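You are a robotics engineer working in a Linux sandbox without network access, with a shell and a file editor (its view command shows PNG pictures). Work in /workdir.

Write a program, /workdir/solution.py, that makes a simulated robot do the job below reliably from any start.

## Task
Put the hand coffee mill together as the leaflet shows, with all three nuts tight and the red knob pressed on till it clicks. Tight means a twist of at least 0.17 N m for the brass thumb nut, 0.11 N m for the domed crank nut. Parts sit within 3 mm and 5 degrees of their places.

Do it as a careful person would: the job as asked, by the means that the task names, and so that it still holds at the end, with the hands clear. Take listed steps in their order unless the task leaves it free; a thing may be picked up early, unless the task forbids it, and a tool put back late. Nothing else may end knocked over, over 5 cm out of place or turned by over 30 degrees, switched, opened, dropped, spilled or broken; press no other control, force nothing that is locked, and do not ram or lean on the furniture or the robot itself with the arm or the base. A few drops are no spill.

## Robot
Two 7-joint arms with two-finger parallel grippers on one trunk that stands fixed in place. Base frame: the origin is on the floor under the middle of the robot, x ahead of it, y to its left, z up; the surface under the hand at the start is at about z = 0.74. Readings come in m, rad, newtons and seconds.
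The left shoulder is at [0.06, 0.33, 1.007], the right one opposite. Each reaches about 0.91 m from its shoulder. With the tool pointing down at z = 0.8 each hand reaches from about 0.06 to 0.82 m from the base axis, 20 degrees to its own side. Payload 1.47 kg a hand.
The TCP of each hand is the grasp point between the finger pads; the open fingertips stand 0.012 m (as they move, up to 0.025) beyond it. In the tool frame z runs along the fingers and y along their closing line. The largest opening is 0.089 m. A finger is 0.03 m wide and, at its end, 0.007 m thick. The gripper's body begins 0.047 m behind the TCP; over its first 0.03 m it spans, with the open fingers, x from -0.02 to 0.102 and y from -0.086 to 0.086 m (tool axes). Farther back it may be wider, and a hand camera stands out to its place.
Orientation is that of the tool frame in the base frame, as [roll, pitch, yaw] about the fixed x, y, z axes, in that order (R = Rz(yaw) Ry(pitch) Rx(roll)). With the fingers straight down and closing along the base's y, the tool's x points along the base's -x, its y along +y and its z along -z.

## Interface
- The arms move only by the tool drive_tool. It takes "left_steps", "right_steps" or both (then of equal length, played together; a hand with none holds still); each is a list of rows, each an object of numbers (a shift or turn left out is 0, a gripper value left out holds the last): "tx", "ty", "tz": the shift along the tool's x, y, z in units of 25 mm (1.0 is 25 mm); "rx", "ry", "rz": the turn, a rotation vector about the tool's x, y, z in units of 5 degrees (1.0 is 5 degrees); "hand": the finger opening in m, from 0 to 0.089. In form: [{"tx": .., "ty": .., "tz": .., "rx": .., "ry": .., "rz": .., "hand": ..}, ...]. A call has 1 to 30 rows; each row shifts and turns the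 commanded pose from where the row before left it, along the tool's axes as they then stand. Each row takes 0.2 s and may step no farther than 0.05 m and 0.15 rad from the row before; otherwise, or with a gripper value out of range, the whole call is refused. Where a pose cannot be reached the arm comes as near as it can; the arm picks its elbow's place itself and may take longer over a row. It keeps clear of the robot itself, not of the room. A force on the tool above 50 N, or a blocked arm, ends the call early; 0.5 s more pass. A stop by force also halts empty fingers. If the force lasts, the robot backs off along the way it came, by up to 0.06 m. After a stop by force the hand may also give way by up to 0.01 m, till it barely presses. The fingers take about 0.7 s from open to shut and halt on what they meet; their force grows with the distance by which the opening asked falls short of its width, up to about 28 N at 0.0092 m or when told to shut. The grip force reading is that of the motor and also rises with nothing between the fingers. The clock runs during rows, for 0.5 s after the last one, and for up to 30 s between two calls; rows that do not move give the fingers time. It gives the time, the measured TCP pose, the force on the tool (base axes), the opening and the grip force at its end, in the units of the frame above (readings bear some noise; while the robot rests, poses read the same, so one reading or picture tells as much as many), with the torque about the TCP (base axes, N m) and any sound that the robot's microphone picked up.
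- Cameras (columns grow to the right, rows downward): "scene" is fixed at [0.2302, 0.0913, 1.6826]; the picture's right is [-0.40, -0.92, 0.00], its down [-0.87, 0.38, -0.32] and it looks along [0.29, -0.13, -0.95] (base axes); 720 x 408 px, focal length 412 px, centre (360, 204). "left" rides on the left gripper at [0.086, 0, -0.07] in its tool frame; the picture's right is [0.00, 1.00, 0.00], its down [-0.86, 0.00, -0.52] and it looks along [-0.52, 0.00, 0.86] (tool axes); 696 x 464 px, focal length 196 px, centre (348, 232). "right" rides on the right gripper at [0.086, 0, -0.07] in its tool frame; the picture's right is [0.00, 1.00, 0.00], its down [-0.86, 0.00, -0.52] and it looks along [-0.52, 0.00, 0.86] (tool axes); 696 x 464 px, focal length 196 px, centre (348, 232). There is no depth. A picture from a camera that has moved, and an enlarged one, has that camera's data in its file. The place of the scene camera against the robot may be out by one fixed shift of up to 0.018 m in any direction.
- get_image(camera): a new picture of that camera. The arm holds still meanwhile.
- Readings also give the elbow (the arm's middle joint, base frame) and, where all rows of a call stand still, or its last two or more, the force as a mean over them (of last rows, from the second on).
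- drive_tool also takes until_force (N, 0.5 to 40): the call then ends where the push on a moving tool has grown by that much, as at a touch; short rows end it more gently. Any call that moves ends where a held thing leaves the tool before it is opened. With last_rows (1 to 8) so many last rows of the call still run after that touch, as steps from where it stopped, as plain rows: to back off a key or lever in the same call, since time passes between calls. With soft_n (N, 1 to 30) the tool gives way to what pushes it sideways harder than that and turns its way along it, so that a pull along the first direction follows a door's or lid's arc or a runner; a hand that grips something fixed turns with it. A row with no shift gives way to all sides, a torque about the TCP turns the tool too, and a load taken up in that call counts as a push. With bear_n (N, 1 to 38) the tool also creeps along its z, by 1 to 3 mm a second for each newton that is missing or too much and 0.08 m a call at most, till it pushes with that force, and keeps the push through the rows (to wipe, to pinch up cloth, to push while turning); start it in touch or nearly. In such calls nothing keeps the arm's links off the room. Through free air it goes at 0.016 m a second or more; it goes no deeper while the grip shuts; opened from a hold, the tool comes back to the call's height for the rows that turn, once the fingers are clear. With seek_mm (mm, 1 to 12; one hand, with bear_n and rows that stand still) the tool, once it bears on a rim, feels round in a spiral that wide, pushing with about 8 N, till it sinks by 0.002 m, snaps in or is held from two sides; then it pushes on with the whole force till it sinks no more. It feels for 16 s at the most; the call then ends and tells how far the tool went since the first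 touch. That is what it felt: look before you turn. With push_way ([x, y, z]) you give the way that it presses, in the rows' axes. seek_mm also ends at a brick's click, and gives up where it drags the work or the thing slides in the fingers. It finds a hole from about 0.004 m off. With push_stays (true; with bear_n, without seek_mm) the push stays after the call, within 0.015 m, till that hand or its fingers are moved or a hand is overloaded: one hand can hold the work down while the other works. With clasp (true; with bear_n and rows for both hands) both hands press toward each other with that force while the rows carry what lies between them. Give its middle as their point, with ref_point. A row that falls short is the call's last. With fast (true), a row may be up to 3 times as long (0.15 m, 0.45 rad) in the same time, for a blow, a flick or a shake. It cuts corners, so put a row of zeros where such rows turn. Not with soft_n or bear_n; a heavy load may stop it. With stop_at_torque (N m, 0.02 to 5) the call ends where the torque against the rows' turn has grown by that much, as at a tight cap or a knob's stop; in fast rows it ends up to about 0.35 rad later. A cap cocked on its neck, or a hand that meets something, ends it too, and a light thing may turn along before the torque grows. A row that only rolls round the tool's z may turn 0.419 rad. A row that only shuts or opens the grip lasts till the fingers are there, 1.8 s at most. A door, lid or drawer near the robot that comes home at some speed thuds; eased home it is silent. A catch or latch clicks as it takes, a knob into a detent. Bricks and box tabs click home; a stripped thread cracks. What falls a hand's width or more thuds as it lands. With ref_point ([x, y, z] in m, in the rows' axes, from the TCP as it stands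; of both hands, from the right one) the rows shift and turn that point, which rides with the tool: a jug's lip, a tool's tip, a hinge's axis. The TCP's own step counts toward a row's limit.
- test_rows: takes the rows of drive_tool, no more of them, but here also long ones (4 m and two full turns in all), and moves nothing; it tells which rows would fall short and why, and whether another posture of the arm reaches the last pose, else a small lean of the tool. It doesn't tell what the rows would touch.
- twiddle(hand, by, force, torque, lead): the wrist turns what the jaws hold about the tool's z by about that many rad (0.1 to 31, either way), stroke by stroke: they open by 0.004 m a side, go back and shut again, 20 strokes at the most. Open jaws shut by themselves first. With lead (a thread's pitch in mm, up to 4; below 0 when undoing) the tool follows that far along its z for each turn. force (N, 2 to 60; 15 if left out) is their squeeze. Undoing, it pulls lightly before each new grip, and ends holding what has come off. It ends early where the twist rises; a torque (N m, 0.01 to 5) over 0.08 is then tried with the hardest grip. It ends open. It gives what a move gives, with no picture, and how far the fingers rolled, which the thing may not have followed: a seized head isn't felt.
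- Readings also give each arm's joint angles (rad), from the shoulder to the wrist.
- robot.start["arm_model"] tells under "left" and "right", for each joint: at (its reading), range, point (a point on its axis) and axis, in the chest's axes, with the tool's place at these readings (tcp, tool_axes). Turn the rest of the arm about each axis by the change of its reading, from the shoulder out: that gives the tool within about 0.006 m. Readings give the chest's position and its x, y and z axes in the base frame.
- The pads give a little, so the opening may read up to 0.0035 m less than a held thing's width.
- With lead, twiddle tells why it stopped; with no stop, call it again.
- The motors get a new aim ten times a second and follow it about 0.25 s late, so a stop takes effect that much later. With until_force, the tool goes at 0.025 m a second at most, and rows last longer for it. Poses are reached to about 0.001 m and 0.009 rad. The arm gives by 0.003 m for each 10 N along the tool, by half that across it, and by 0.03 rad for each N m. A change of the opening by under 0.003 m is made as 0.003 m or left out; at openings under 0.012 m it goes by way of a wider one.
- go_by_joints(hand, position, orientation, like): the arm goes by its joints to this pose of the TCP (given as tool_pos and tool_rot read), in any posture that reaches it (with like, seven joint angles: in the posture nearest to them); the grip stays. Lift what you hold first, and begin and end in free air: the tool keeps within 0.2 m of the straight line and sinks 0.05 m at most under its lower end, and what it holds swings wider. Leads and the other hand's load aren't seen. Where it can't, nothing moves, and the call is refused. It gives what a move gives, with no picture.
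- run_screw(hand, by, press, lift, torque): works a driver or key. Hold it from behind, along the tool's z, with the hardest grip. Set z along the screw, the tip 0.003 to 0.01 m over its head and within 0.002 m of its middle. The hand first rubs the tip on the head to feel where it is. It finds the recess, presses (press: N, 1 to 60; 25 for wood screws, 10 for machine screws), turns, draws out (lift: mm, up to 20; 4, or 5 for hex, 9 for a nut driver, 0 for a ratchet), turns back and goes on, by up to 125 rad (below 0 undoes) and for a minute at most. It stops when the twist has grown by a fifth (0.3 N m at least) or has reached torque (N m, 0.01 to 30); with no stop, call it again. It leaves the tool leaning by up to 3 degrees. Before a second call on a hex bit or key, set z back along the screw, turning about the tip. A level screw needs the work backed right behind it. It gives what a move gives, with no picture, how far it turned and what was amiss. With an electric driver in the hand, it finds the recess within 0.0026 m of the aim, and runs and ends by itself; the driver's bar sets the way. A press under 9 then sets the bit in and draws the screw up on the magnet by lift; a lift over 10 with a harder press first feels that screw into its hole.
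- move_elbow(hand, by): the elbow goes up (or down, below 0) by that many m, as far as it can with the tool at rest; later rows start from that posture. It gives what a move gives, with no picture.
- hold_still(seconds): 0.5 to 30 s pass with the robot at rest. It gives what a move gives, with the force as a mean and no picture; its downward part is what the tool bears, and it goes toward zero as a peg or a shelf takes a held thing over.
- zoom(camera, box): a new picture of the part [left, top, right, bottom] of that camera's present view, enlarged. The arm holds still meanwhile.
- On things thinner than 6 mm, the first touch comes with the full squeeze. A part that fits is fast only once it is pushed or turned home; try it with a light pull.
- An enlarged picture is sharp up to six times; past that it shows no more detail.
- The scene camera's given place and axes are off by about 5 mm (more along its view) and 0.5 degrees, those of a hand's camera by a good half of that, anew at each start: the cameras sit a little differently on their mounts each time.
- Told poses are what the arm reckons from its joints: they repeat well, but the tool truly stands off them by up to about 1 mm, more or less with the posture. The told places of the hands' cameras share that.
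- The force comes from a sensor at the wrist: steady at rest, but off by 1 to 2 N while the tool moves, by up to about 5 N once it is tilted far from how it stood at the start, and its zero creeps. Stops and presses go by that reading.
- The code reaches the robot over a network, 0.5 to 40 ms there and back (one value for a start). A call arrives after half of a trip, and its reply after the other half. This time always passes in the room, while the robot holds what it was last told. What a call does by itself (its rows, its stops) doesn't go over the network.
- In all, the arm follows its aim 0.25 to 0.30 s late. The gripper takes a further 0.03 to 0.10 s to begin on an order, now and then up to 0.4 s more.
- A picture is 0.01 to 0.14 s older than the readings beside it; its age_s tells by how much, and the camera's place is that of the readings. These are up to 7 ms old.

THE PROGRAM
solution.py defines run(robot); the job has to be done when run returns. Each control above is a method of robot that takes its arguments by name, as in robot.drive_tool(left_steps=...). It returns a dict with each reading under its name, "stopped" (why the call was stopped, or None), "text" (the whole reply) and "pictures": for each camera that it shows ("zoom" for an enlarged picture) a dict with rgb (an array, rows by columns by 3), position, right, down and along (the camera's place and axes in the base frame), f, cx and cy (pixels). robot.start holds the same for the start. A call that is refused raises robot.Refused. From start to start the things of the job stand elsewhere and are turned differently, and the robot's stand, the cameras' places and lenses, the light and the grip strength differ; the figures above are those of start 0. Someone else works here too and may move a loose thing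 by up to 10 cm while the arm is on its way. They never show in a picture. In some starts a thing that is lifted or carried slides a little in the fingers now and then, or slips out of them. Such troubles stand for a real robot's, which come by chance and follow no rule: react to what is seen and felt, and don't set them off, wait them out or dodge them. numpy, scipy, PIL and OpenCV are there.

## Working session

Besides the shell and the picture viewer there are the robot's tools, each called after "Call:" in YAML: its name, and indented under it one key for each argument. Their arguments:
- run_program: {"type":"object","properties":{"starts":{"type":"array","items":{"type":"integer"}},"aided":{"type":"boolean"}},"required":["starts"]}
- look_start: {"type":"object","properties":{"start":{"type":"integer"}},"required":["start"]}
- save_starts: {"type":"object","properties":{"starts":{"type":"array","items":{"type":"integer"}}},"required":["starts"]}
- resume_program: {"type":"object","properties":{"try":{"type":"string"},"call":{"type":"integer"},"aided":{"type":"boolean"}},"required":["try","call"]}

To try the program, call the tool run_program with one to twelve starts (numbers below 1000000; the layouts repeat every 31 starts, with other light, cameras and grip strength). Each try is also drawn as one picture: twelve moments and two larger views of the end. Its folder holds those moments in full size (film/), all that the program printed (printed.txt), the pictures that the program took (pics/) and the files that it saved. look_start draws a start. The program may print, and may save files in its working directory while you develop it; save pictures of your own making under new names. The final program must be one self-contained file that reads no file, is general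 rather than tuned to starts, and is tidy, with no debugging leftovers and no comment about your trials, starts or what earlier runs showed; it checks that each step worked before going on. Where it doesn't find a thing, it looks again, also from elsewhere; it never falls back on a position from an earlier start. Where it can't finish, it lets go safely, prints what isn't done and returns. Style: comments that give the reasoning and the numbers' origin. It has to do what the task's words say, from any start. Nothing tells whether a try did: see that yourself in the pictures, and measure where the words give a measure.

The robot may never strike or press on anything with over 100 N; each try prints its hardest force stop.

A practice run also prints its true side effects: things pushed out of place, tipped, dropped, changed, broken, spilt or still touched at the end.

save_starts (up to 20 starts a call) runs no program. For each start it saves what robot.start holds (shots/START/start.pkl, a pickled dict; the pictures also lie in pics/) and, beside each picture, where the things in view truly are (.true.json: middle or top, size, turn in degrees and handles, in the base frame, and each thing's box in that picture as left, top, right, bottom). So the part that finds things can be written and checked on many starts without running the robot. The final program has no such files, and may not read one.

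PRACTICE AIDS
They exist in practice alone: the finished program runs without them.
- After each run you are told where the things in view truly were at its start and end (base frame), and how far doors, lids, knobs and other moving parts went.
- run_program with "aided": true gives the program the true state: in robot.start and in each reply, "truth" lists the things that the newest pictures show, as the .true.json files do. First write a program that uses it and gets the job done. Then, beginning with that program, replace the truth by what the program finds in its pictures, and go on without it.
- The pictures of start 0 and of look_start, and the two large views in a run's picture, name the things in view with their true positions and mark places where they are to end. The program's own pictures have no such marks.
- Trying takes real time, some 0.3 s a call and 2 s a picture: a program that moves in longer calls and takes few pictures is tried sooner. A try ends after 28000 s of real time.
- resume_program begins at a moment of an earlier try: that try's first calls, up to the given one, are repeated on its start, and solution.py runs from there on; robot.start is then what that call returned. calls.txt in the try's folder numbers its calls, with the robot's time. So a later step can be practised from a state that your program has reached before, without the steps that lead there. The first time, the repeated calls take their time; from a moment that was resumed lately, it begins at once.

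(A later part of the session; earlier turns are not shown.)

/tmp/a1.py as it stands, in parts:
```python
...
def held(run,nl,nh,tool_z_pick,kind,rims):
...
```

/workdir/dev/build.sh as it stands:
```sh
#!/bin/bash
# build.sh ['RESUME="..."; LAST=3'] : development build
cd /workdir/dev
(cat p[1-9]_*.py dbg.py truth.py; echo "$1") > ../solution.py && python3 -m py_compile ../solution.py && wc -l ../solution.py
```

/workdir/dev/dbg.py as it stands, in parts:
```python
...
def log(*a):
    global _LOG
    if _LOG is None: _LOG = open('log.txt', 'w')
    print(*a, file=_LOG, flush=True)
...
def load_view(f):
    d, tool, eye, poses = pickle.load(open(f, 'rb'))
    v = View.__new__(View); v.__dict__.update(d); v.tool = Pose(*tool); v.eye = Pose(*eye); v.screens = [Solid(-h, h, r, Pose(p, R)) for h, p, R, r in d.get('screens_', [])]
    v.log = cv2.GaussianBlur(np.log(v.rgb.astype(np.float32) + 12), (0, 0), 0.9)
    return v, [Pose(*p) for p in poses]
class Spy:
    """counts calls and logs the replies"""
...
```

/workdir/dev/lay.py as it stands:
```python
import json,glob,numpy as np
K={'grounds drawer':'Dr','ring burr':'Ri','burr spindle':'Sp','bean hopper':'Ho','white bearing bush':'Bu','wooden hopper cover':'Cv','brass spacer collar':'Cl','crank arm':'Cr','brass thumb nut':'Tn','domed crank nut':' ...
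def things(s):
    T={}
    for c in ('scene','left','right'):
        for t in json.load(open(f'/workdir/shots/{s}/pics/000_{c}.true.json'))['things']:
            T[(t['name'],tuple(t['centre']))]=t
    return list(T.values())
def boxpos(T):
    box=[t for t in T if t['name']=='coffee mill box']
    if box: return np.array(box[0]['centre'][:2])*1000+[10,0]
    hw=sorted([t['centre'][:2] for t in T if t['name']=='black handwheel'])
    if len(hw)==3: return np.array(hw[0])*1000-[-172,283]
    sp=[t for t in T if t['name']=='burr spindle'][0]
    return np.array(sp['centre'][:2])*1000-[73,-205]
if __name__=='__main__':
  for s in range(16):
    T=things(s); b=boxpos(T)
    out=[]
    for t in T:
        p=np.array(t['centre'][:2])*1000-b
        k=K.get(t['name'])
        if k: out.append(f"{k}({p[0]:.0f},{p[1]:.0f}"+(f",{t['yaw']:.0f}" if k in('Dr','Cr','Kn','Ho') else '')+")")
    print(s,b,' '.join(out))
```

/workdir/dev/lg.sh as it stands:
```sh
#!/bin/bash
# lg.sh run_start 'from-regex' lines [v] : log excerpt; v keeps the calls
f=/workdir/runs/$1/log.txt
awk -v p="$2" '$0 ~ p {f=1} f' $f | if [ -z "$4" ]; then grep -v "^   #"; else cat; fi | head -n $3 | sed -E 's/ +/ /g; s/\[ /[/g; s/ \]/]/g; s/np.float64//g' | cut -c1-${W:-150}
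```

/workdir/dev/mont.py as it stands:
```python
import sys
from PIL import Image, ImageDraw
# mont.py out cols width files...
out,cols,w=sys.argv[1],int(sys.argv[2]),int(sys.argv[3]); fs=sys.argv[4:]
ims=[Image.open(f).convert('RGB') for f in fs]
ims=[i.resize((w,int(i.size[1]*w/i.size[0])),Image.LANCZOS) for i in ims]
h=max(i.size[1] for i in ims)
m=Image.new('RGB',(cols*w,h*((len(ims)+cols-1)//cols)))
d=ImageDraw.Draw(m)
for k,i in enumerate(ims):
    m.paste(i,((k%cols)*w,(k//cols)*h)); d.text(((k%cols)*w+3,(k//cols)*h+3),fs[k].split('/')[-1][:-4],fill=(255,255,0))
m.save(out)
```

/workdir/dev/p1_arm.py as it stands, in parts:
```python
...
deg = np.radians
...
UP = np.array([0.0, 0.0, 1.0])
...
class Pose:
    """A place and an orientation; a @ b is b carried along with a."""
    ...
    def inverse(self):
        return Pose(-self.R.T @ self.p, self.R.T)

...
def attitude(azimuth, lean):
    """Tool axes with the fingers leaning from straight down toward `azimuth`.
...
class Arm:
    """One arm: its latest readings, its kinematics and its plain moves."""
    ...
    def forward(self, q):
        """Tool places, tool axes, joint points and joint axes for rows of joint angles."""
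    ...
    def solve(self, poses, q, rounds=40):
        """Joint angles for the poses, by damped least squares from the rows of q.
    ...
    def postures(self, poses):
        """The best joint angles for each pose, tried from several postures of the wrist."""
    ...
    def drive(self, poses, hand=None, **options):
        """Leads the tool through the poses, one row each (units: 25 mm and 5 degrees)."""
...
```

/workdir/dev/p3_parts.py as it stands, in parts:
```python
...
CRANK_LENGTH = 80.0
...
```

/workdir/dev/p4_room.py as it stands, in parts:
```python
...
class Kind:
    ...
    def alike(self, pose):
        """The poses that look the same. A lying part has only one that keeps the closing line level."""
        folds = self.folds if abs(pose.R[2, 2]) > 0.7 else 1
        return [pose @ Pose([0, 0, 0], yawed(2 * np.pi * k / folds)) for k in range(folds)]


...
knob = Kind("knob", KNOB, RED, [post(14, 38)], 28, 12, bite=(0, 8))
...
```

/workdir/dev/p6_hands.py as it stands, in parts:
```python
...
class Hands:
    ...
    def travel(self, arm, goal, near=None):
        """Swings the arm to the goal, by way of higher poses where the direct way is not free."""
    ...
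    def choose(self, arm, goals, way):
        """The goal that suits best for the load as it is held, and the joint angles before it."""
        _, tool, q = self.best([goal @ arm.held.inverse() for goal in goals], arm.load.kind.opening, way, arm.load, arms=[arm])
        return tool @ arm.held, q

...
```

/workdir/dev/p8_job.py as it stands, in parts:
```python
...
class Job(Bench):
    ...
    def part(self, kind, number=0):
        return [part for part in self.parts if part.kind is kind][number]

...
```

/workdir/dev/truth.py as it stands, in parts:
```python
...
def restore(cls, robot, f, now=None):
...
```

```bash
cd /workdir; for s in 31 32 36 38 40; do echo "--- $s"; grep -E "^gauge" runs/039_start$s/log.txt | sed -E 's/ +/ /g; s/\[ /[/g; s/ \]/]/g' | cut -c1-150; done
```

```text
--- 31
gauge drawer [-0.39 -0.08 0.97] [0.56 3.78 2.47] sup 0.47
gauge drawer [0.51 0.29 1.13] [0.62 -1.2 2.48] sup 0.47
gauge ring burr [0.13 -0.04 -0.28] [0.56 -16.27 0.01] sup 0.85
gauge ring burr [0.34 0.03 -0.58] [1.01 -7.05 -0.01] sup 0.76
gauge spindle [-1.08 -0.05 0.3] [0.35 8.63 -0.] sup 0.51
gauge spindle [-0.07 0.31 -0.63] [2.69 6.75 0.01] sup 0.71
gauge hopper [0.03 -0.07 -0.08] [-1.39 -5.37 3.15] sup 0.73
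gauge hopper [0.15 0.03 -3.46] [-0.89 2.79 -3.4] sup 0.59
gauge hopper [-0.41 -0.08 0.19] [-1.42 -2.12 3.17] sup 0.76
gauge hopper [0.69 0.08 0.08] [0.85 -14.4 -2.99] sup 0.83
gauge thumb nut [0.32 -0.02 -0.28] [-1.53 -13.9 -0.] sup 0.86
gauge thumb nut [0.4 0.02 -0.43] [-0.72 -13.18 0.01] sup 0.82
gauge thumb nut [0.59 0.05 -0.93] [-0.09 -59.64 -0.08] sup 0.71
gauge thumb nut [-0.13 -0.07 -0.13] [-0.93 5.4 0.] sup 0.80
gauge bush [0.01 0.01 -0.34] [-0.77 -14.14 -0.] sup 0.86
gauge bush [-0.08 -0.05 -0.21] [-1.13 5.31 0.01] sup 0.85
gauge cover [-0.18 0.02 -0.06] [0.12 -4.59 -0.] sup 0.85
gauge cover [0.13 0.03 -0.13] [-0.05 -9.53 0.] sup 0.80
gauge collar [0.8 0.03 -0.95] [-0.17 -25.93 -0.01] sup 0.60
gauge collar [0.44 0. -1.04] [0.31 -12.13 0.01] sup 0.50
gauge crank [-0.45 -0.05 0.65] [0.85 16.06 5.71] sup 0.66
gauge crank [0.18 0.11 -0.26] [0.64 -4.4 0.62] sup 0.71
gauge domed nut [-0.42 -0.04 0.57] [-1.15 -4.52 0.02] sup 0.78
gauge domed nut [0.11 0.04 -0.] [0.34 -5.68 -0.] sup 0.78
--- 32
gauge ring burr [0.36 0.09 -0.78] [-0.36 -1.41 -0.] sup 0.66
gauge drawer [-0.37 -0.12 0.72] [-0.11 24.47 -2.1] sup 0.34
gauge drawer [0.32 0.03 0.07] [-0.53 20.14 1.95] sup 0.43
gauge ring burr [0.27 0.13 -0.24] [0.02 -2.52 0.] sup 0.69
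gauge ring burr [0.27 -0.02 -0.34] [-0.59 -23.38 -0.03] sup 0.60
gauge spindle [-0.14 -0.01 0.34] [0.54 0.5 -0.] sup 0.46
gauge spindle [-1.5 0.44 -0.26] [4.01 12.83 0.01] sup 0.61
gauge hopper [0.37 0.07 -0.51] [0.15 -7.46 4.83] sup 0.76
gauge hopper [0.53 -0.11 0.42] [-1.19 -11.64 6.11] sup 0.76
gauge thumb nut [0.36 0.04 -0.3] [0.11 -15.06 -0.] sup 0.85
gauge thumb nut [0.65 0.05 -1.32] [0.23 -18.81 0.01] sup 0.81
gauge thumb nut [0.35 -0.01 -0.44] [-0.92 -12.68 0.] sup 0.84
--- 36
gauge bush [-0.12 -0.09 -0.03] [1.09 -18.64 -0.01] sup 0.90
gauge drawer [-0.71 0.01 0.3] [0.12 36.06 -2.01] sup 0.45
gauge drawer [-0.12 0.18 -0.15] [0.6 6.09 0.14] sup 0.51
gauge spindle [-0.08 0. 0.9] [-0.12 -2.48 -0.] sup 0.40
gauge ring burr [-0.36 -0.05 0.54] [0.23 -11.25 0.] sup 0.88
gauge ring burr [0.14 -0.14 -0.27] [1.55 -18.35 -0.01] sup 0.86
gauge ring burr [0.34 0.15 -0.64] [0.08 -2.06 -0.] sup 0.81
gauge spindle [-1.46 -0.41 0.17] [-4.5 11.04 0.01] sup 0.57
gauge spindle [0.05 -0.23 -1.18] [-3.54 3.76 -0.] sup 0.72
--- 38
gauge crank [-0.24 -0.27 -0.09] [-1.14 18. -2.97] sup 0.66
gauge drawer [-0.07 0.01 1.49] [-0.21 7.65 2.89] sup 0.40
gauge drawer [0.01 0.08 0.5] [-0.18 7.48 4.71] sup 0.58
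gauge ring burr [-0.05 0.09 -0.06] [1.18 -12.04 0.01] sup 0.70
gauge ring burr [0.21 0.06 -0.25] [-0.13 -13.29 -0.02] sup 0.63
gauge spindle [-1.04 -0.21 0.3] [-0.68 9.16 -0.01] sup 0.49
gauge spindle [-0.69 0.12 -0.67] [0.47 7.31 0.01] sup 0.61
--- 40
gauge drawer [-0.36 -0.2 0.63] [0.84 -22.82 7.36] sup 0.62
gauge drawer [-0.31 -0.06 -0.1] [-1.19 36.76 0.31] sup 0.55
gauge drawer [0.12 0.27 0.11] [-0.01 3.45 6.05] sup 0.45
gauge ring burr [0.09 0.01 -0.25] [-1.14 -5.52 -0.] sup 0.79
gauge ring burr [0.1 0.02 -0.54] [-0.28 -3.93 0.] sup 0.74
gauge spindle [-1.15 -0.02 0.72] [0.49 -1.18 -0.01] sup 0.46
gauge spindle [-0.75 0.26 -0.21] [3.38 9.88 0.02] sup 0.60
gauge hopper [0.34 -0.09 -0.42] [-0.48 -1.44 2.28] sup 0.77
gauge hopper [0.82 -0.07 0.19] [-0.5 -15.39 6.89] sup 0.79
gauge thumb nut [0.05 0.01 -0.51] [-0.05 -25.48 0.01] sup 0.75
gauge thumb nut [-0.09 -0.01 0.11] [-0.4 6.26 0.] sup 0.82
gauge thumb nut [0.16 -0.08 -0.54] [-0.97 -12.92 0.01] sup 0.81
gauge thumb nut [0.08 -0.08 -1.] [-0.66 3.99 0.] sup 0.83
gauge bush [0.08 -0.02 -0.13] [-0.22 -11.14 -0.] sup 0.89
gauge bush [0.05 -0.03 -0.05] [-0.76 -0.12 0.] sup 0.90
gauge cover [-0.01 0.07 -0.32] [-0.19 8.88 -0.] sup 0.90
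gauge cover [0.05 0.02 0.01] [-0.62 -3.49 0.] sup 0.77
gauge collar [-0.02 -0.04 -0.26] [0.06 6.2 0.01] sup 0.63
gauge collar [0.12 -0.02 -0.69] [-0.02 19.86 -0.] sup 0.43
gauge crank [-0.22 0.04 0.39] [-0.17 13.51 0.45] sup 0.73
gauge crank [0.41 -0.06 -0.4] [-0.21 -21.04 1.83] sup 0.79
gauge crank [-0.31 0. 0.5] [1.57 14.01 3.44] sup 0.77
gauge crank [0.2 -0.04 -0.22] [-0.05 -6.21 -1.53] sup 0.79
gauge domed nut [-0.21 -0.08 0.39] [0.39 -11.93 0.02] sup 0.82
gauge domed nut [0.45 0.02 -0.45] [0.22 -11.74 -0.] sup 0.79
gauge knob [0.66 -0.2 -2.49] [-0.22 45.87 -0.] sup 0.78
gauge knob [1.02 -0.1 -0.89] [-0. 4.98 0.] sup 0.74
gauge knob [0.04 -0.02 0.43] [-1.14 2.93 0.] sup 0.67
```

```bash
cd /workdir; python3 dev/mont.py /tmp/m.png 2 696 runs/039_start31/ov/035_held.jpg runs/039_start31/ov/036_held.jpg runs/039_start31/ov/037_mill.jpg runs/039_start31/ov/049_held.jpg
```

```text
(no output)
```

View /tmp/m.png

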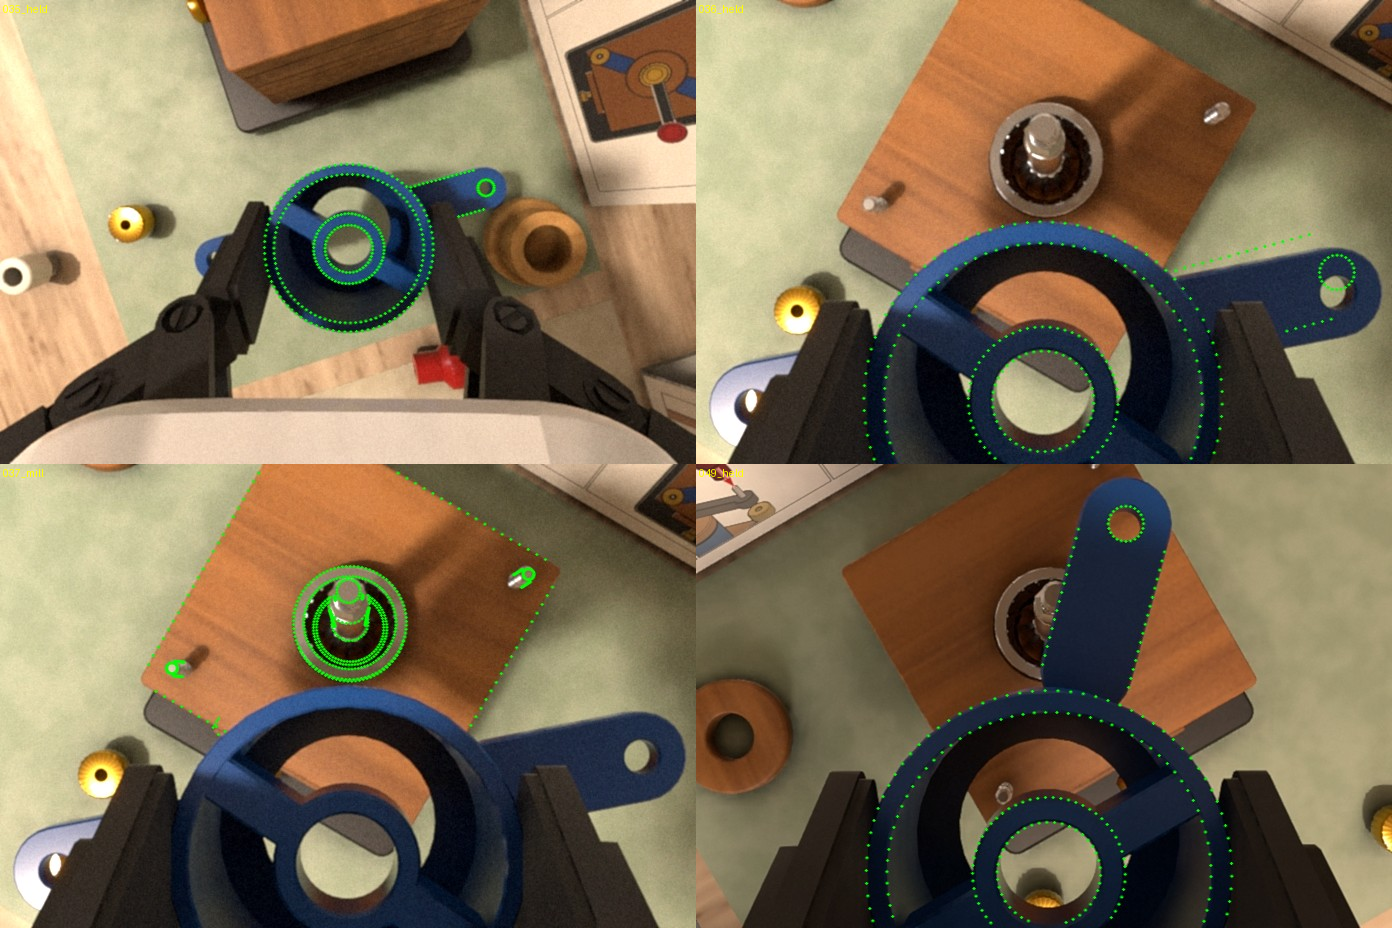

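```bash
cd /workdir; W=420 dev/lg.sh 039_start32 '== tighten the second' 28 v; echo ------; W=420 dev/lg.sh 039_start38 '== lead the drawer' 40 v
```

```text
== tighten the second thumb nut call 216 clock 389.9 real 719 cpu 70
plan thumb nut 4.4 ('right', 30, 97)
 #217 t393.3 l go_by 0 p[310.1 400.2 1069.7] F[-0.5, -0.5, 1.0] M[0.1, -0.03, 0.02] w34.3
 #218 t395.7 r go_by 0 p[445.3 99.8 834.5] F[0.7, -0.2, 0.0] M[0.04, 0.07, 0.06] w34.3
 #219 t396.4 r drive 1 p[445.2 99.4 834.6] F[0.8, -0.3, 0.1] M[0.05, 0.07, 0.07] w34.3
look thumb nut [443.18 105.54 740.] [-1.46 0.92 -0.] 0.0 sup 0.78 colour 0.97
as domed 0.6121195
 #221 t397.4 r drive 1 p[444.1 100. 824.4] F[0.7, -0.4, 0.1] M[0.05, 0.07, 0.06] w34.3
 #222 t400.0 r drive 10 {'until_force': 6} p[443.8 100.5 774.9] F[0.8, -0.5, 0.0] M[0.08, 0.08, 0.07] w34.3
look thumb nut [443.3 105.54 740.] [0.12 -0. -0.] 0.0 sup 0.78 colour 0.99
as domed 0.55227226
 #224 t401.1 r drive 1 p[443.9 100.2 774.7] F[0.9, -0.6, 0.0] M[0.07, 0.08, 0.07] w24.8
 #225 t402.7 r drive 5 p[443.9 99.3 834.2] F[1.0, -0.4, -0.6] M[0.05, 0.12, 0.08] w24.8
 T brass thumb nut [444. 103. 809.] 95.0 [25. 25. 19.]
gauge thumb nut [0.35 -0.01 -0.44] [-0.92 -12.68 0.] sup 0.84
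 #227 t405.0 r go_by 0 p[697.4 -59.7 993.7] F[0.5, -1.7, 0.6] M[0.12, 0.03, 0.07] w0.0 heard: thud stopped (right hand): the held thing left the tool; the commanded pose is now the measured one
 T brass thumb nut [668. -191. 752.] 87.0 [25. 25. 19.]
TROUBLE tighten the second thumb nut the thumb nut slipped out of the fingers
 #228 t407.9 r drive 12 {'until_force': 10} p[695.2 -57.4 1051.8] F[0.5, -0.3, -0.5] M[0.08, 0.02, 0.06] w0.0
 T brass thumb nut [671. -199. 751.] 59.0 [25. 25. 19.]
 #229 t410.8 r go_by 0 p[520.1 -34.8 1046.7] F[-0.1, 0.1, -0.9] M[0.0, -0.1, 0.0] w0.0
mill? [718.88 14.94 740.] 0.1 match 0.43 sup 0.48
== tighten the second thumb nut call 231 clock 410.8 real 755 cpu 74
 #232 t413.6 r go_by 0 p[661.3 -55.2 966.7] F[0.2, -0.1, -0.6] M[0.02, -0.05, 0.03] w0.0
 #233 t414.9 r drive 1 p[660.9 -54.4 966.1] F[0.1, 0.2, -0.7] M[-0.02, -0.06, 0.0] w88.4
search thumb nut [672.19 -197.77 740.] score 0.39 sup 0.18 colour 0.96
search thumb nut [659.85 114.21 740.] score 0.36 sup 0.23 colour 0.96
 #237 t417.8 r go_by 0 p[720.3 13.9 966.3] F[-0.2, 0.0, -0.8] M[0.0, -0.11, 0.01] w88.4
------
== lead the drawer into its slot call 39 clock 70.3 real 142 cpu 37
plan crank 3.7 ('left', 30, -71)
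 #40 t81.1 l go_by 0 p[533.6 -52. 831.6] F[0.4, 0.5, -0.8] M[-0.11, 0.05, -0.03] w88.5
 #41 t82.2 l drive 1 p[533.4 -52.4 831.4] F[0.5, 0.4, -0.9] M[-0.12, 0.05, -0.04] w35.3
look crank [533.95 -57.39 740.] [-0.86 0.31 -0.] -0.3 sup 0.62 colour 0.95
 #43 t83.3 l drive 1 p[532.8 -52. 821.8] F[0.6, 0.4, -0.9] M[-0.12, 0.07, -0.04] w35.3
 #44 t86.1 l drive 11 {'until_force': 6} p[532. -52. 772.1] F[0.6, 0.5, -0.8] M[-0.12, 0.06, -0.04] w35.3
look crank [533.98 -57.5 740.] [0.03 -0.11 -0.] 0.1 sup 0.63 colour 0.95
 #46 t87.3 l drive 1 p[531.9 -52.1 772.1] F[0.5, 0.5, -0.8] M[-0.11, 0.07, -0.05] w24.7
 #47 t88.9 l drive 5 p[531.6 -50.9 831.5] F[0.7, 0.4, -1.8] M[-0.12, 0.09, -0.05] w24.7
 T crank arm [563. -80. 813.] -41.0 [102. 25. 27.]
gauge crank [-0.24 -0.27 -0.09] [-1.14 18. -2.97] sup 0.66
 #49 t94.4 l go_by 0 p[414.7 -49.9 879.3] F[0.8, 0.5, -0.3] M[-0.04, 0.1, 0.03] w0.0 heard: thud stopped (left hand): the held thing left the tool; the commanded pose is now the measured one
 T crank arm [412. -22. 753.] 102.0 [102. 25. 27.]
TROUBLE lead the drawer into its slot the crank slipped out of the fingers
 #50 t97.4 l drive 12 {'until_force': 10} p[414.8 -50. 940.] F[0.9, 0.3, -0.2] M[-0.02, 0.1, 0.04] w0.0
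 #51 t99.7 l go_by 0 p[520.6 -34.8 1045.7] F[1.1, 1.2, -0.6] M[-0.16, 0.09, -0.08] w0.0
mill? [717.62 -133. 740.] 0.3 match 0.72 sup 0.48
== lead the drawer into its slot call 53 clock 99.7 real 181 cpu 42
plan drawer 4.9 ('right', 30, -11)
 #54 t103.0 l go_by 0 p[309.9 399.6 1070.] F[0.6, 0.7, -0.4] M[-0.1, 0.07, -0.02] w0.0
 #55 t106.7 r go_by 0 p[586.2 60. 831.2] F[0.4, 0.0, -0.1] M[-0.01, 0.05, -0.01] w88.9
 #56 t108.4 r drive 1 p[587.1 61.9 832.6] F[0.3, 0.2, -0.2] M[-0.03, 0.03, -0.01] w74.9
look drawer [596.39 59.05 740.] [2.23 -1.1 -0.] -0.2 sup 0.33 colour 0.94
 #58 t109.4 r drive 1 p[588.6 60.6 821.5] F[0.3, 0.3, 0.2] M[-0.04, 0.06, -0.03] w74.9
 #59 t112.0 r drive 10 {'until_force': 6} p[588. 60.5 771.6] F[0.5, 0.2, -0.1] M[-0.04, 0.07, -0.02] w74.9
look drawer [597.33 59.07 740.] [0.94 0.02 -0.] -0.1 sup 0.34 colour 0.90
 #61 t113.8 r drive 1 p[588. 60.4 771.8] F[0.9, 0.7, -0.3] M[-0.07, 0.08, -0.03] w65.0
 #62 t115.3 r drive 5 p[588.2 60.3 831.8] F[0.3, 0.1, -0.9] M[-0.01, 0.04, -0.01] w65.0
 T grounds drawer [625. 53. 819.] -101.0 [65. 111. 39.]
gauge drawer [-0.07 0.01 1.49] [-0.21 7.65 2.89] sup 0.40
 #64 t118.4 r go_by 0 p[520.1 -145.1 983.8] F[0.6, 0.4, -0.8] M[-0.05, 0.08, -0.03] w65.0
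 T grounds drawer [558. -145. 971.] -90.0 [65. 111. 39.]
 #65 t120.3 r go_by 0 p[550.1 -134. 874.4] F[0.6, 0.3, -0.5] M[-0.04, 0.09, -0.02] w65.0
 T grounds drawer [588. -134. 862.] -90.0 [65. 111. 39.]
gauge drawer [0.01 0.08 0.5] [-0.18 7.48 4.71] sup 0.58
mill [719.75 -134.89 740.] [2.14 -1.89 0.] -0.0 sup 0.79
 #67 t121.3 r drive 1 p[553.1 -134.8 854.] F[0.4, 0.5, -1.0] M[-0.06, 0.04, -0.03] w65.0
 T grounds drawer [591. -135. 841.] -90.0 [65. 111. 39.]
 #68 t124.5 r drive 13 {'until_force': 4} p[552.9 -135. 791.6] F[0.6, 0.3, -0.7] M[-0.03, 0.09, -0.03] w65.0
```

```bash
cd /workdir; W=330 dev/lg.sh 039_start40 '== press the knob' 75 v
```

```text
== press the knob on call 542 clock 929.1 real 2029 cpu 122
 #543 t932.6 r go_by 0 p[441.6 -21.7 966.5] F[0.5, 0.0, 0.2] M[-0.03, 0.06, 0.01] w0.0
 #544 t934.0 r drive 1 p[441.4 -21.9 966.3] F[0.7, -0.1, 0.5] M[-0.01, 0.12, 0.02] w88.9
search knob [461.67 -17.56 754.] score 0.53 sup 0.47 colour 0.83
plan knob 6.0 ('right', 90, -7)
 #547 t939.6 r go_by 0 p[489. -21.4 830.4] F[0.4, -0.2, 0.0] M[0.03, 0.07, 0.01] w88.9
 #548 t940.8 r drive 1 p[488.9 -21.3 830.7] F[0.3, -0.3, 0.2] M[0.04, 0.06, 0.0] w37.7
look knob [461.67 -17.64 754.] [-0. -0.09 -0.] -168.2 sup 0.45 colour 0.95
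 #550 t941.8 r drive 1 p[489.4 -21.1 820.7] F[0.5, 0.4, 0.3] M[-0.07, 0.07, -0.01] w37.7
 #551 t944.3 r drive 10 {'until_force': 6} p[489.2 -20.9 771.] F[0.6, 0.2, 0.2] M[-0.02, 0.09, 0.0] w37.7
look knob [461.91 -17.72 754.] [0.24 -0.07 0.] -1.3 sup 0.45 colour 0.20
 #553 t945.6 r drive 1 p[489. -21.1 771.] F[0.6, -0.1, 0.3] M[-0.01, 0.1, 0.0] w27.3
 #554 t947.1 r drive 5 p[488.6 -21.5 831.2] F[0.4, -0.3, -0.2] M[0.03, 0.07, 0.01] w27.3
 T red crank knob [479. -20. 814.] 97.0 [28. 28. 38.]
gauge knob [0.66 -0.2 -2.49] [-0.22 45.87 -0.] sup 0.78
REFUSED it found no way there; nothing moved
REFUSED it found no way there; nothing moved
 #556 t954.3 r go_by 0 p[476.4 -30.1 881.4] F[0.4, -0.3, 0.1] M[0.05, 0.06, 0.01] w27.3
 T red crank knob [467. -29. 864.] 97.0 [28. 28. 38.]
REFUSED it found no way there; nothing moved
 #557 t955.5 r go_by 0 p[462. -41. 940.6] F[0.2, 0.0, 0.3] M[-0.01, 0.02, 0.01] w27.3
 T red crank knob [453. -39. 924.] 97.0 [28. 28. 38.]
 #558 t957.2 r go_by 0 p[629.5 -77.6 892.2] F[-1.0, -1.9, 0.2] M[0.01, 0.1, 0.0] w27.3 stops so far: 1, the hardest at 50 N stopped (right hand): the force on the tool passed its limit at 50 N (the readings are from after the stop); the commanded pose is now the measured one
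 T wooden hopper cover [668. -33. 881.] 174.0 [60. 60. 11.]
 T crank arm [662. -73. 912.] -98.0 [102. 25. 27.]
 T domed crank nut [668. -34. 922.] 114.0 [25. 25. 23.]
 T red crank knob [627. -76. 873.] 130.0 [28. 28. 38.]
TROUBLE press the knob on the right arm was stopped on its way: stopped (right hand): the force on the tool passed its limit at 50 N (the readings are from after the stop); the commanded pose is now the measured one
 #559 t960.1 r drive 12 {'until_force': 10} p[629.6 -75.9 952.7] F[0.7, 0.0, 0.1] M[0.0, 0.09, -0.01] w27.3 stops so far: 1, the hardest at 50 N
 T red crank knob [627. -74. 933.] 130.0 [28. 28. 38.]
 #560 t962.1 r go_by 0 p[520.6 -35. 1046.4] F[0.9, 0.2, 0.1] M[-0.04, 0.1, -0.01] w27.3 stops so far: 1, the hardest at 50 N
 T red crank knob [521. -34. 1027.] 159.0 [28. 28. 38.]
mill? [668.92 -34.68 740.] 0.8 match 0.44 sup 0.33
mill? [764.64 -138.52 740.] -3.2 match 0.27 sup 0.21
mill? [747.13 -149.96 740.] -20.1 match 0.23 sup 0.18
 #565 t976.9 r go_by 0 p[520.9 -199.2 1046.8] F[0.6, 0.0, 0.3] M[-0.02, 0.09, 0.0] w27.3 stops so far: 1, the hardest at 50 N
 T red crank knob [521. -199. 1027.] 160.0 [28. 28. 38.]
mill? [668.27 -34.59 740.] 0.7 match 0.49 sup 0.29
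mill? [652.84 -55.45 740.] 23.3 match 0.25 sup 0.20
mill? [695.14 -18.44 740.] -24.6 match 0.23 sup 0.21
 #570 t990.3 r go_by 0 p[520.7 129.3 1047.1] F[0.8, 0.2, -0.1] M[-0.03, 0.08, 0.0] w27.3 stops so far: 1, the hardest at 50 N
 T red crank knob [521. 130. 1027.] 160.0 [28. 28. 38.]
mill? [669.32 -34.58 740.] 0.5 match 0.35 sup 0.40
 #573 t997.4 r go_by 0 p[390.7 -0.6 831.7] F[0.2, -0.2, 0.0] M[0.03, 0.04, 0.0] w27.3 stops so far: 1, the hardest at 50 N
 T red crank knob [383. -7. 815.] 137.0 [28. 28. 38.]
 #574 t999.9 r drive 10 {'until_force': 5} p[390.3 -1.1 781.4] F[0.3, -0.2, 0.2] M[0.03, 0.05, 0.0] w27.3 stops so far: 1, the hardest at 50 N
 T red crank knob [383. -8. 764.] 137.0 [28. 28. 38.]
 #575 t1002.0 r drive 13 {'until_force': 3} p[390.2 -0.8 770.5] F[0.5, 0.1, 0.4] M[-0.01, 0.06, 0.01] w27.3 stops so far: 1, the hardest at 50 N stopped in row 8 (right hand): TOUCH
 T red crank knob [383. -8. 754.] 137.0 [28. 28. 38.]
 #576 t1003.1 r drive 1 p[390.2 -0.9 770.4] F[0.3, 0.0, 0.1] M[0.01, 0.05, 0.01] w38.0 stops so far: 1, the hardest at 50 N
 #577 t1004.4 r drive 4 p[390.2 -1.3 830.2] F[0.3, -0.2, 0.0] M[0.02, 0.05, 0.0] w38.0 stops so far: 1, the hardest at 50 N
== press the knob on call 577 clock 1004.4 real 2182 cpu 163
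plan knob 3.7 ('right', 80, 46)
 #578 t1007.5 r go_by 0 p[392.5 1.3 830.] F[0.8, 0.1, 0.0] M[-0.01, 0.1, -0.01] w38.0 stops so far: 1, the hardest at 50 N
 #579 t1008.2 r drive 1 p[392.6 1.1 829.8] F[0.4, -0.2, 0.0] M[0.04, 0.06, -0.02] w38.0 stops so far: 1, the hardest at 50 N
look knob [370.84 -21.04 753.28] [0.72 0.34 0.] -3.4 sup 0.60 colour 0.64
 #581 t1009.3 r drive 1 p[393.1 1.6 819.9] F[0.4, -0.2, 0.2] M[0.03, 0.05, -0.01] w38.0 stops so far: 1, the hardest at 50 N
 #582 t1011.8 r drive 10 {'until_force': 6} p[393.2 2. 769.8] F[0.4, 0.2, 0.0] M[-0.01, 0.05, 0.0] w38.0 stops so far: 1, the hardest at 50 N
look knob [370.52 -20.12 753.28] [-0.32 0.92 0.] -174.4 sup 0.60 colour 0.26
 #584 t1013.0 r drive 1 p[393.1 1.9 769.7] F[0.1, 0.2, -0.1] M[-0.02, 0.02, 0.0] w27.3 stops so far: 1, the hardest at 50 N
 #585 t1014.6 r drive 5 p[393.3 2. 830.3] F[0.4, 0.0, -0.1] M[0.0, 0.06, 0.0] w27.3 stops so far: 1, the hardest at 50 N
 T red crank knob [383. -7. 814.] 137.0 [28. 28. 38.]
gauge knob [1.02 -0.1 -0.89] [-0. 4.98 0.] sup 0.74
 #587 t1019.3 r go_by 0 p[623.1 -132.3 1087.8] F[0.9, 0.2, 0.4] M[-0.05, 0.04, 0.07] w27.3 stops so far: 1, the hardest at 50 N
 T red crank knob [637. -126. 1073.] -169.0 [28. 28. 38.]
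 #588 t1020.5 r go_by 0 p[654.3 -121.2 977.8] F[0.9, 0.0, 0.5] M[-0.07, 0.06, 0.09] w27.3 stops so far: 1, the hardest at 50 N
 T red crank knob [668. -114. 963.] -169.0 [28. 28. 38.]
gauge knob [0.04 -0.02 0.43] [-1.14 2.93 0.] sup 0.67
pin [2.07 -85.18 169.5] sup 0.30
 #590 t1021.6 r drive 1 p[656.3 -126.6 972.3] F[1.2, 0.6, 0.5] M[-0.08, 0.05, 0.03] w27.3 stops so far: 1, the hardest at 50 N
 T red crank knob [670. -120. 958.] -169.0 [28. 28. 38.]
 #591 t1022.7 r drive 3 {'until_force': 4} p[656.2 -126.7 962.3] F[1.1, 0.1, 0.5] M[-0.07, 0.05, 0.08] w27.3 stops so far: 1, the hardest at 50 N
 T red crank knob [670. -120. 948.] -169.0 [28. 28. 38.]
 #592 t1025.7 r drive 12 {'until_force': 3} p[656.8 -127.1 939.6] F[1.1, -1.0, 3.5] M[-0.07, 0.04, 0.08] w27.3 stops so far: 1, the hardest at 50 N
 T red crank knob [671. -120. 925.] -169.0 [28. 28. 38.]
```

```bash
cd /workdir; ls runs/039_start40 | head -30; grep -nE "^ *55[4-9]" runs/039_start40/calls.txt | cut -c1-600
```

```text
calls.txt
film
film.png
log.txt
ov
pics
printed.txt
solution.py
state_0.pkl
state_120.pkl
state_142.pkl
state_164.pkl
state_237.pkl
state_314.pkl
state_335.pkl
state_353.pkl
state_372.pkl
state_39.pkl
state_429.pkl
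state_451.pkl
state_50.pkl
state_542.pkl
state_577.pkl
state_613.pkl
state_631.pkl
state_659.pkl
state_89.pkl
state_95.pkl
554:554 947.1 s drive_tool
555:555 947.1 s zoom
556:556 954.3 s go_by_joints
557:557 955.5 s go_by_joints
558:558 957.2 s go_by_joints
559:559 960.1 s drive_tool
```

```bash
cd /workdir; ls runs/039_start40/ov | tail -60 | grep pkl | tr '\n' ' '; cat dev/t6.py
```

```text
136_mill.pkl 137_mill.pkl 138_mill.pkl 139_wide.pkl 140_mill.pkl 141_look.pkl 142_look.pkl 143_held.pkl 144_held.pkl 145_pin.pkl 146_knob.pkl 147_wide.pkl 148_mill.pkl 149_knob.pkl 150_wide.pkl 151_mill.pkl 152_knob.pkl 153_wide.pkl 154_mill.pkl 155_mill.pkl 156_mill.pkl 157_wide.pkl 158_mill.pkl 159_mill.pkl 160_mill.pkl 161_wide.pkl 162_mill.pkl 163_knob.pkl 164_wide.pkl 165_mill.pkl # offline: planning for whole layouts
from off import *
import lay
import off; off.log=lambda *a:None
for s in map(int,sys.argv[1:]):
    T=lay.things(s); b=lay.boxpos(T)
    if s in (5,9,10): b={5:(670,-35),9:(670,-35),10:(720,15)}[s]
    job=Job(Fake(s)); job.mill=job.room=Pose([*b,BENCH]); job.parts=[true_part(t) for t in T if t['name'] in NAMES]
    job.parts.append(Part(rest,job.part(spindle).pose-12*UP)); out=[]; t0=time.time()
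    back=np.array([-1.,0,0])
    S=[(drawer,0,Pose([-87,0,13]),72*back+5*UP,Pose([-63,0,11.5]))]+[(k,n,Pose([x,y,z],yawed(deg(w))),(d+9)*UP,None) for k,n,x,y,z,w,d in
       [(ring,0,0,0,73,0,13),(spindle,0,0,0,56,0,41),(hopper,0,0,0,85,-45,99),(thumb_nut,0,-49.4,49.4,96.5,0,7),(thumb_nut,1,49.4,-49.4,96.5,0,7),(bush,0,0,0,126,0,58),(cover,0,0,0,135,0,49),(collar,0,0,0,149,0,35),(crank,0,0,0,159.5,-50,25),(domed_nut,0,0,0,179,0,6),(knob,0,0,-80,169.5,0,26)]]
    cor=[p.kind.name[:5] for p in job.loose() if p.kind is not drawer and DRAWER_WAY.at(job.mill).distance(p.pose.outward(p.kind.skin)).min()<0]
    for p in job.loose():
        if p.kind is not drawer and DRAWER_WAY.at(job.mill).distance(p.pose.outward(p.kind.skin)).min()<0:
            g=job.spots(p,ALL_ROUND); pl=g and job.plan(p,g,HOVER*UP); out.append(f'aside {p.kind.name[:5]} {bool(pl)}'); p.pose=g[0]
    for k,n,seat,way,end in S:
        try: p=job.part(k,n)
        except IndexError: out.append(k.name+' unseen'); continue
        costs=[]; off.log=lambda *a:costs.append(a)
        pl=job.plan(p,k.alike(job.mill@seat),way); c=costs[-1]
        if c[2]>9 or k is knob: out.append(f'{k.name[:5]} {c[2]} {c[3]}')
        if not pl:
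            g=job.spots(p,ALL_ROUND); out.append(f'(aside {g and job.plan(p,g,HOVER*UP) and costs[-1][2:]})')
            if k is ring: job.part(spindle).lost=True; job.plan(p,k.alike(job.mill@seat),way); out.append(str(costs[-1])); job.part(spindle).lost=False
        p.pose=job.mill@(end or seat); p.fitted=True
        if k is thumb_nut:
            job.stroke(p,p.pose.p-4*UP); out.append('st '+' '.join(map(str,costs[-1][1:])))
        if k is domed_nut:
            place = job.mill @ Pose([0, 0, CRANK_SEAT], yawed(CRANK_YAW)); point, way = place.outward([CRANK_LENGTH, -9.55, 3.5]), -70 * place.R[:, 1]
            poses = [Pose(point - 26 * R[:, 2], R) for R in (attitude(deg(bearing), deg(lean)) for lean in (80, 70) for bearing in (10, 0, 20))]
            arm,pose,q=job.best(poses,0,way,job.part(crank),arms=job.arms[1:],extra=.5*np.arange(6)); arm.tool,arm.width=pose,0; arm.q=arm.solve([pose],[q])[0][0]; job.helper=arm
            job.stroke(p,p.pose.p-7*UP); out.append(f'blk {poses.index(pose)} st '+' '.join(map(str,costs[-1][1:]))); job.helper=None; job.part(crank).pose=place
    print(s,b,f'{time.time()-t0:.0f}s',' | '.join(out),flush=True)
```

```bash
cd /workdir; ls runs/039_start40/ov | grep pkl | sed -n 120,135p | tr '\n' ' '; cat > dev/t9.py <<'EOF'
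from off import *
import off
class R:
    class Refused(Exception): pass
    def __init__(s): s.start=pickle.load(open('/workdir/runs/039_start40/state_542.pkl','rb'))['start']
r=R(); job,_=restore(Job,r,'/workdir/runs/039_start40/state_542.pkl')
f=sorted(glob.glob('/workdir/runs/039_start40/ov/*_held.pkl'))[-3]; print(f)
v,P=load_view(f); arm=job.arms[1]; part=job.part(knob); part.lost=False
arm.tool=arm.aim=v.tool; arm.width=v.width; arm.load=part; arm.held=v.tool.inverse()@P[0]; job.busy=arm
arm.q=arm.postures([v.tool])[0][0]; print('q',arm.q, arm.limits.T)
goals = knob.alike(job.part(crank).pose @ Pose([CRANK_LENGTH, 0, 10]))
goal,q=job.choose(arm,goals,35*UP)
n=[0]; refuse=[0,1,3]
def swing(pose,q):
    path=np.linspace(arm.q,q,12); p=arm.forward(path)[0]
    print('swing',pose.p,np.degrees(Rotation.from_matrix(pose.R).as_euler('xyz')),'q',q,'minz',p[:,2].min().round(), 'REFUSED' if n[0] in refuse else '')
    n[0]+=1
    if n[0]-1 in refuse: raise r.Refused('x')
    arm.tool=pose; arm.q=q
arm.swing=swing
job.travel(arm, goal @ arm.held.inverse() + 35 * UP, q)
EOF
cd dev; python3 t9.py
```

```text
120_nut.pkl 121_nut.pkl 122_nut.pkl 123_nut.pkl 124_nut.pkl 125_nut.pkl 126_search.pkl 127_cand.pkl 128_look.pkl 129_look.pkl 130_held.pkl 131_wide.pkl 132_mill.pkl 133_mill.pkl 134_mill.pkl 135_wide.pkl /workdir/runs/039_start40/ov/130_held.pkl
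q [ 0.62  0.36  0.    1.99 -0.    0.79  0.75] [[-3.05 -2.02 -3.05 -0.05 -3.05 -1.66 -3.05]
 [ 3.05  2.06  3.05  3.16  3.05  3.11  3.05]]
swing [ 601.75 -137.63 1153.57] [-176.25  -87.48   12.9 ] q [ 0.4  -0.02  0.    2.46  0.15 -0.83 -0.09] minz 831.0 REFUSED
REFUSED x
swing [ 579.14 -145.66 1233.57] [-176.25  -87.48   12.9 ] q [ 0.43 -0.25  0.    2.43  0.27 -0.59 -0.21] minz 831.0 REFUSED
REFUSED x
swing [476.43 -30.26 881.2 ] [-179.85   -0.11   -7.39] q [0.62 0.24 0.   2.   0.   0.9  0.75] minz 831.0 
swing [ 601.75 -137.63 1153.57] [-176.25  -87.48   12.9 ] q [ 0.4  -0.02  0.    2.46  0.15 -0.83 -0.09] minz 881.0 REFUSED
REFUSED x
swing [461.82 -40.78 941.2 ] [-179.85   -0.11   -7.39] q [0.62 0.11 0.   1.99 0.   1.04 0.75] minz 881.0 
swing [ 621.54 -130.6  1083.57] [-176.25  -87.48   12.9 ] q [ 0.39  0.22  0.    2.42  0.12 -1.03 -0.05] minz 937.0 
swing [ 652.64 -119.55  973.57] [-176.25  -87.48   12.9 ] q [ 0.38  0.61  0.    2.25  0.09 -1.25 -0.02] minz 974.0 
```

```bash
cd /workdir; cat > /tmp/exp.py <<'EOF'
def run(robot):
    r = Spy(robot); arm = Arm(r, 'right', robot.start)
    E = lambda p, e: Pose(p, Rotation.from_euler('xyz', e, degrees=True).as_matrix())
    def go(P, q=None):
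        q = arm.postures([P])[0][0] if q is None else np.array(q)
        try:
            arm.swing(P, q); log('asked', q, 'got', arm.q)
        except robot.Refused as e: log('refused', P.p, q, e)
    def rows(P, q):
        q = arm.solve([P], [q])[0][0]
        n = int(np.abs(q - arm.q).sum() / 0.12) + 2
        p, R, _, _ = arm.forward(np.linspace(arm.q, q, n + 1))
        poses = [Pose(a, b) for a, b in zip(p, R)][1:-1] + [P]
        for i in range(0, n, 30): arm.drive(poses[i:i + 30])
        log('rows', n, 'asked', q, 'got', arm.q, 'err', arm.tool.p - P.p)
    A = E([461.82, -40.78, 1041.2], [-179.85, -0.11, -7.39])
    B = E([601.75, -137.63, 1153.57], [-176.25, -87.48, 12.9]); qb = [0.4, -0.02, 0, 2.46, 0.15, -0.83, -0.09]
    C = E([621.54, -130.6, 1083.57], [-176.25, -87.48, 12.9]); qc = [0.39, 0.22, 0, 2.42, 0.12, -1.03, -0.05]
    D = E([652.64, -119.55, 973.57], [-176.25, -87.48, 12.9]); qd = [0.38, 0.61, 0, 2.25, 0.09, -1.25, -0.02]
    go(A); go(B, qb); go(A); go(C, qc); go(A)
    rows(C, qc); rows(D, qd); rows(B, qb); rows(A, arm.postures([A])[0][0])
    rng = np.random.default_rng(1)
    for k in range(14):
        P = Pose([rng.uniform(350, 620), rng.uniform(-300, 50), rng.uniform(980, 1060)], attitude(rng.uniform(-2.6, 2.6), deg(rng.uniform(10, 50))))
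        q, m = arm.postures([P])
        if m[0] > 0.03: rows(P, q[0])
    for k in range(10):
        P = Pose([rng.uniform(350, 620), rng.uniform(-300, 50), rng.uniform(980, 1060)], attitude(rng.uniform(-2.6, 2.6), deg(rng.uniform(10, 50))))
        q, m = arm.postures([P])
        if m[0] > 0.03: go(P, q[0])
EOF
dev/build.sh "$(cat /tmp/exp.py)"
```

```text
1819 ../solution.py
```

Call:
run_program:
  starts: [40]
  aided: true

```text
start 40: the program ran to its end; ended at 197 s after 46 calls; force stops 0; side effects: none; picture: runs/040_start40/film.png
truly, at the start (base frame, m): grounds drawer middle [0.621, 0.127, 0.759], turned 73.0 degrees; ring burr middle [0.563, -0.247, 0.752], turned -91.0 degrees; burr spindle middle [0.716, -0.279, 0.816], turned -90.0 degrees; bean hopper middle [0.638, -0.17, 0.765], turned -45.0 degrees; white bearing bush middle [0.399, -0.172, 0.751], turned 8.0 degrees; wooden hopper cover middle [0.732, 0.144, 0.745], turned -178.0 degrees; brass spacer collar middle [0.525, 0.159, 0.745], turned -95.0 degrees; crank arm middle [0.419, 0.154, 0.753], turned 144.0 degrees; brass thumb nut middle [0.505, 0.086, 0.749], turned -100.0 degrees; brass thumb nut middle [0.469, -0.106, 0.749], turned -154.0 degrees; domed crank nut middle [0.39, -0.27, 0.751], turned 1.0 degrees; red crank knob middle [0.48, -0.022, 0.754], turned 172.0 degrees; black handwheel middle [0.498, 0.248, 0.746], turned -90.0 degrees; black handwheel middle [0.574, 0.248, 0.746], turned -90.0 degrees; black handwheel middle [0.65, 0.248, 0.746], turned -90.0 degrees; drip tower stand middle [0.533, -0.395, 0.854], turned -90.0 degrees
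truly, at the end (base frame, m): grounds drawer middle [0.621, 0.127, 0.759], turned 73.0 degrees; ring burr middle [0.563, -0.247, 0.752], turned -91.0 degrees; burr spindle middle [0.716, -0.279, 0.816], turned -90.0 degrees; bean hopper middle [0.638, -0.17, 0.765], turned -45.0 degrees; white bearing bush middle [0.399, -0.172, 0.751], turned 8.0 degrees; wooden hopper cover middle [0.732, 0.144, 0.745], turned -178.0 degrees; brass spacer collar middle [0.525, 0.159, 0.745], turned -95.0 degrees; crank arm middle [0.419, 0.154, 0.753], turned 144.0 degrees; brass thumb nut middle [0.505, 0.086, 0.749], turned -100.0 degrees; brass thumb nut middle [0.469, -0.106, 0.749], turned -154.0 degrees; domed crank nut middle [0.39, -0.27, 0.751], turned 1.0 degrees; red crank knob middle [0.48, -0.022, 0.754], turned 172.0 degrees; black handwheel middle [0.498, 0.248, 0.746], turned -90.0 degrees; black handwheel middle [0.574, 0.248, 0.746], turned -90.0 degrees; drip tower stand middle [0.533, -0.395, 0.854], turned -90.0 degrees; black handwheel middle [0.65, 0.248, 0.746], turned -90.0 degrees
```

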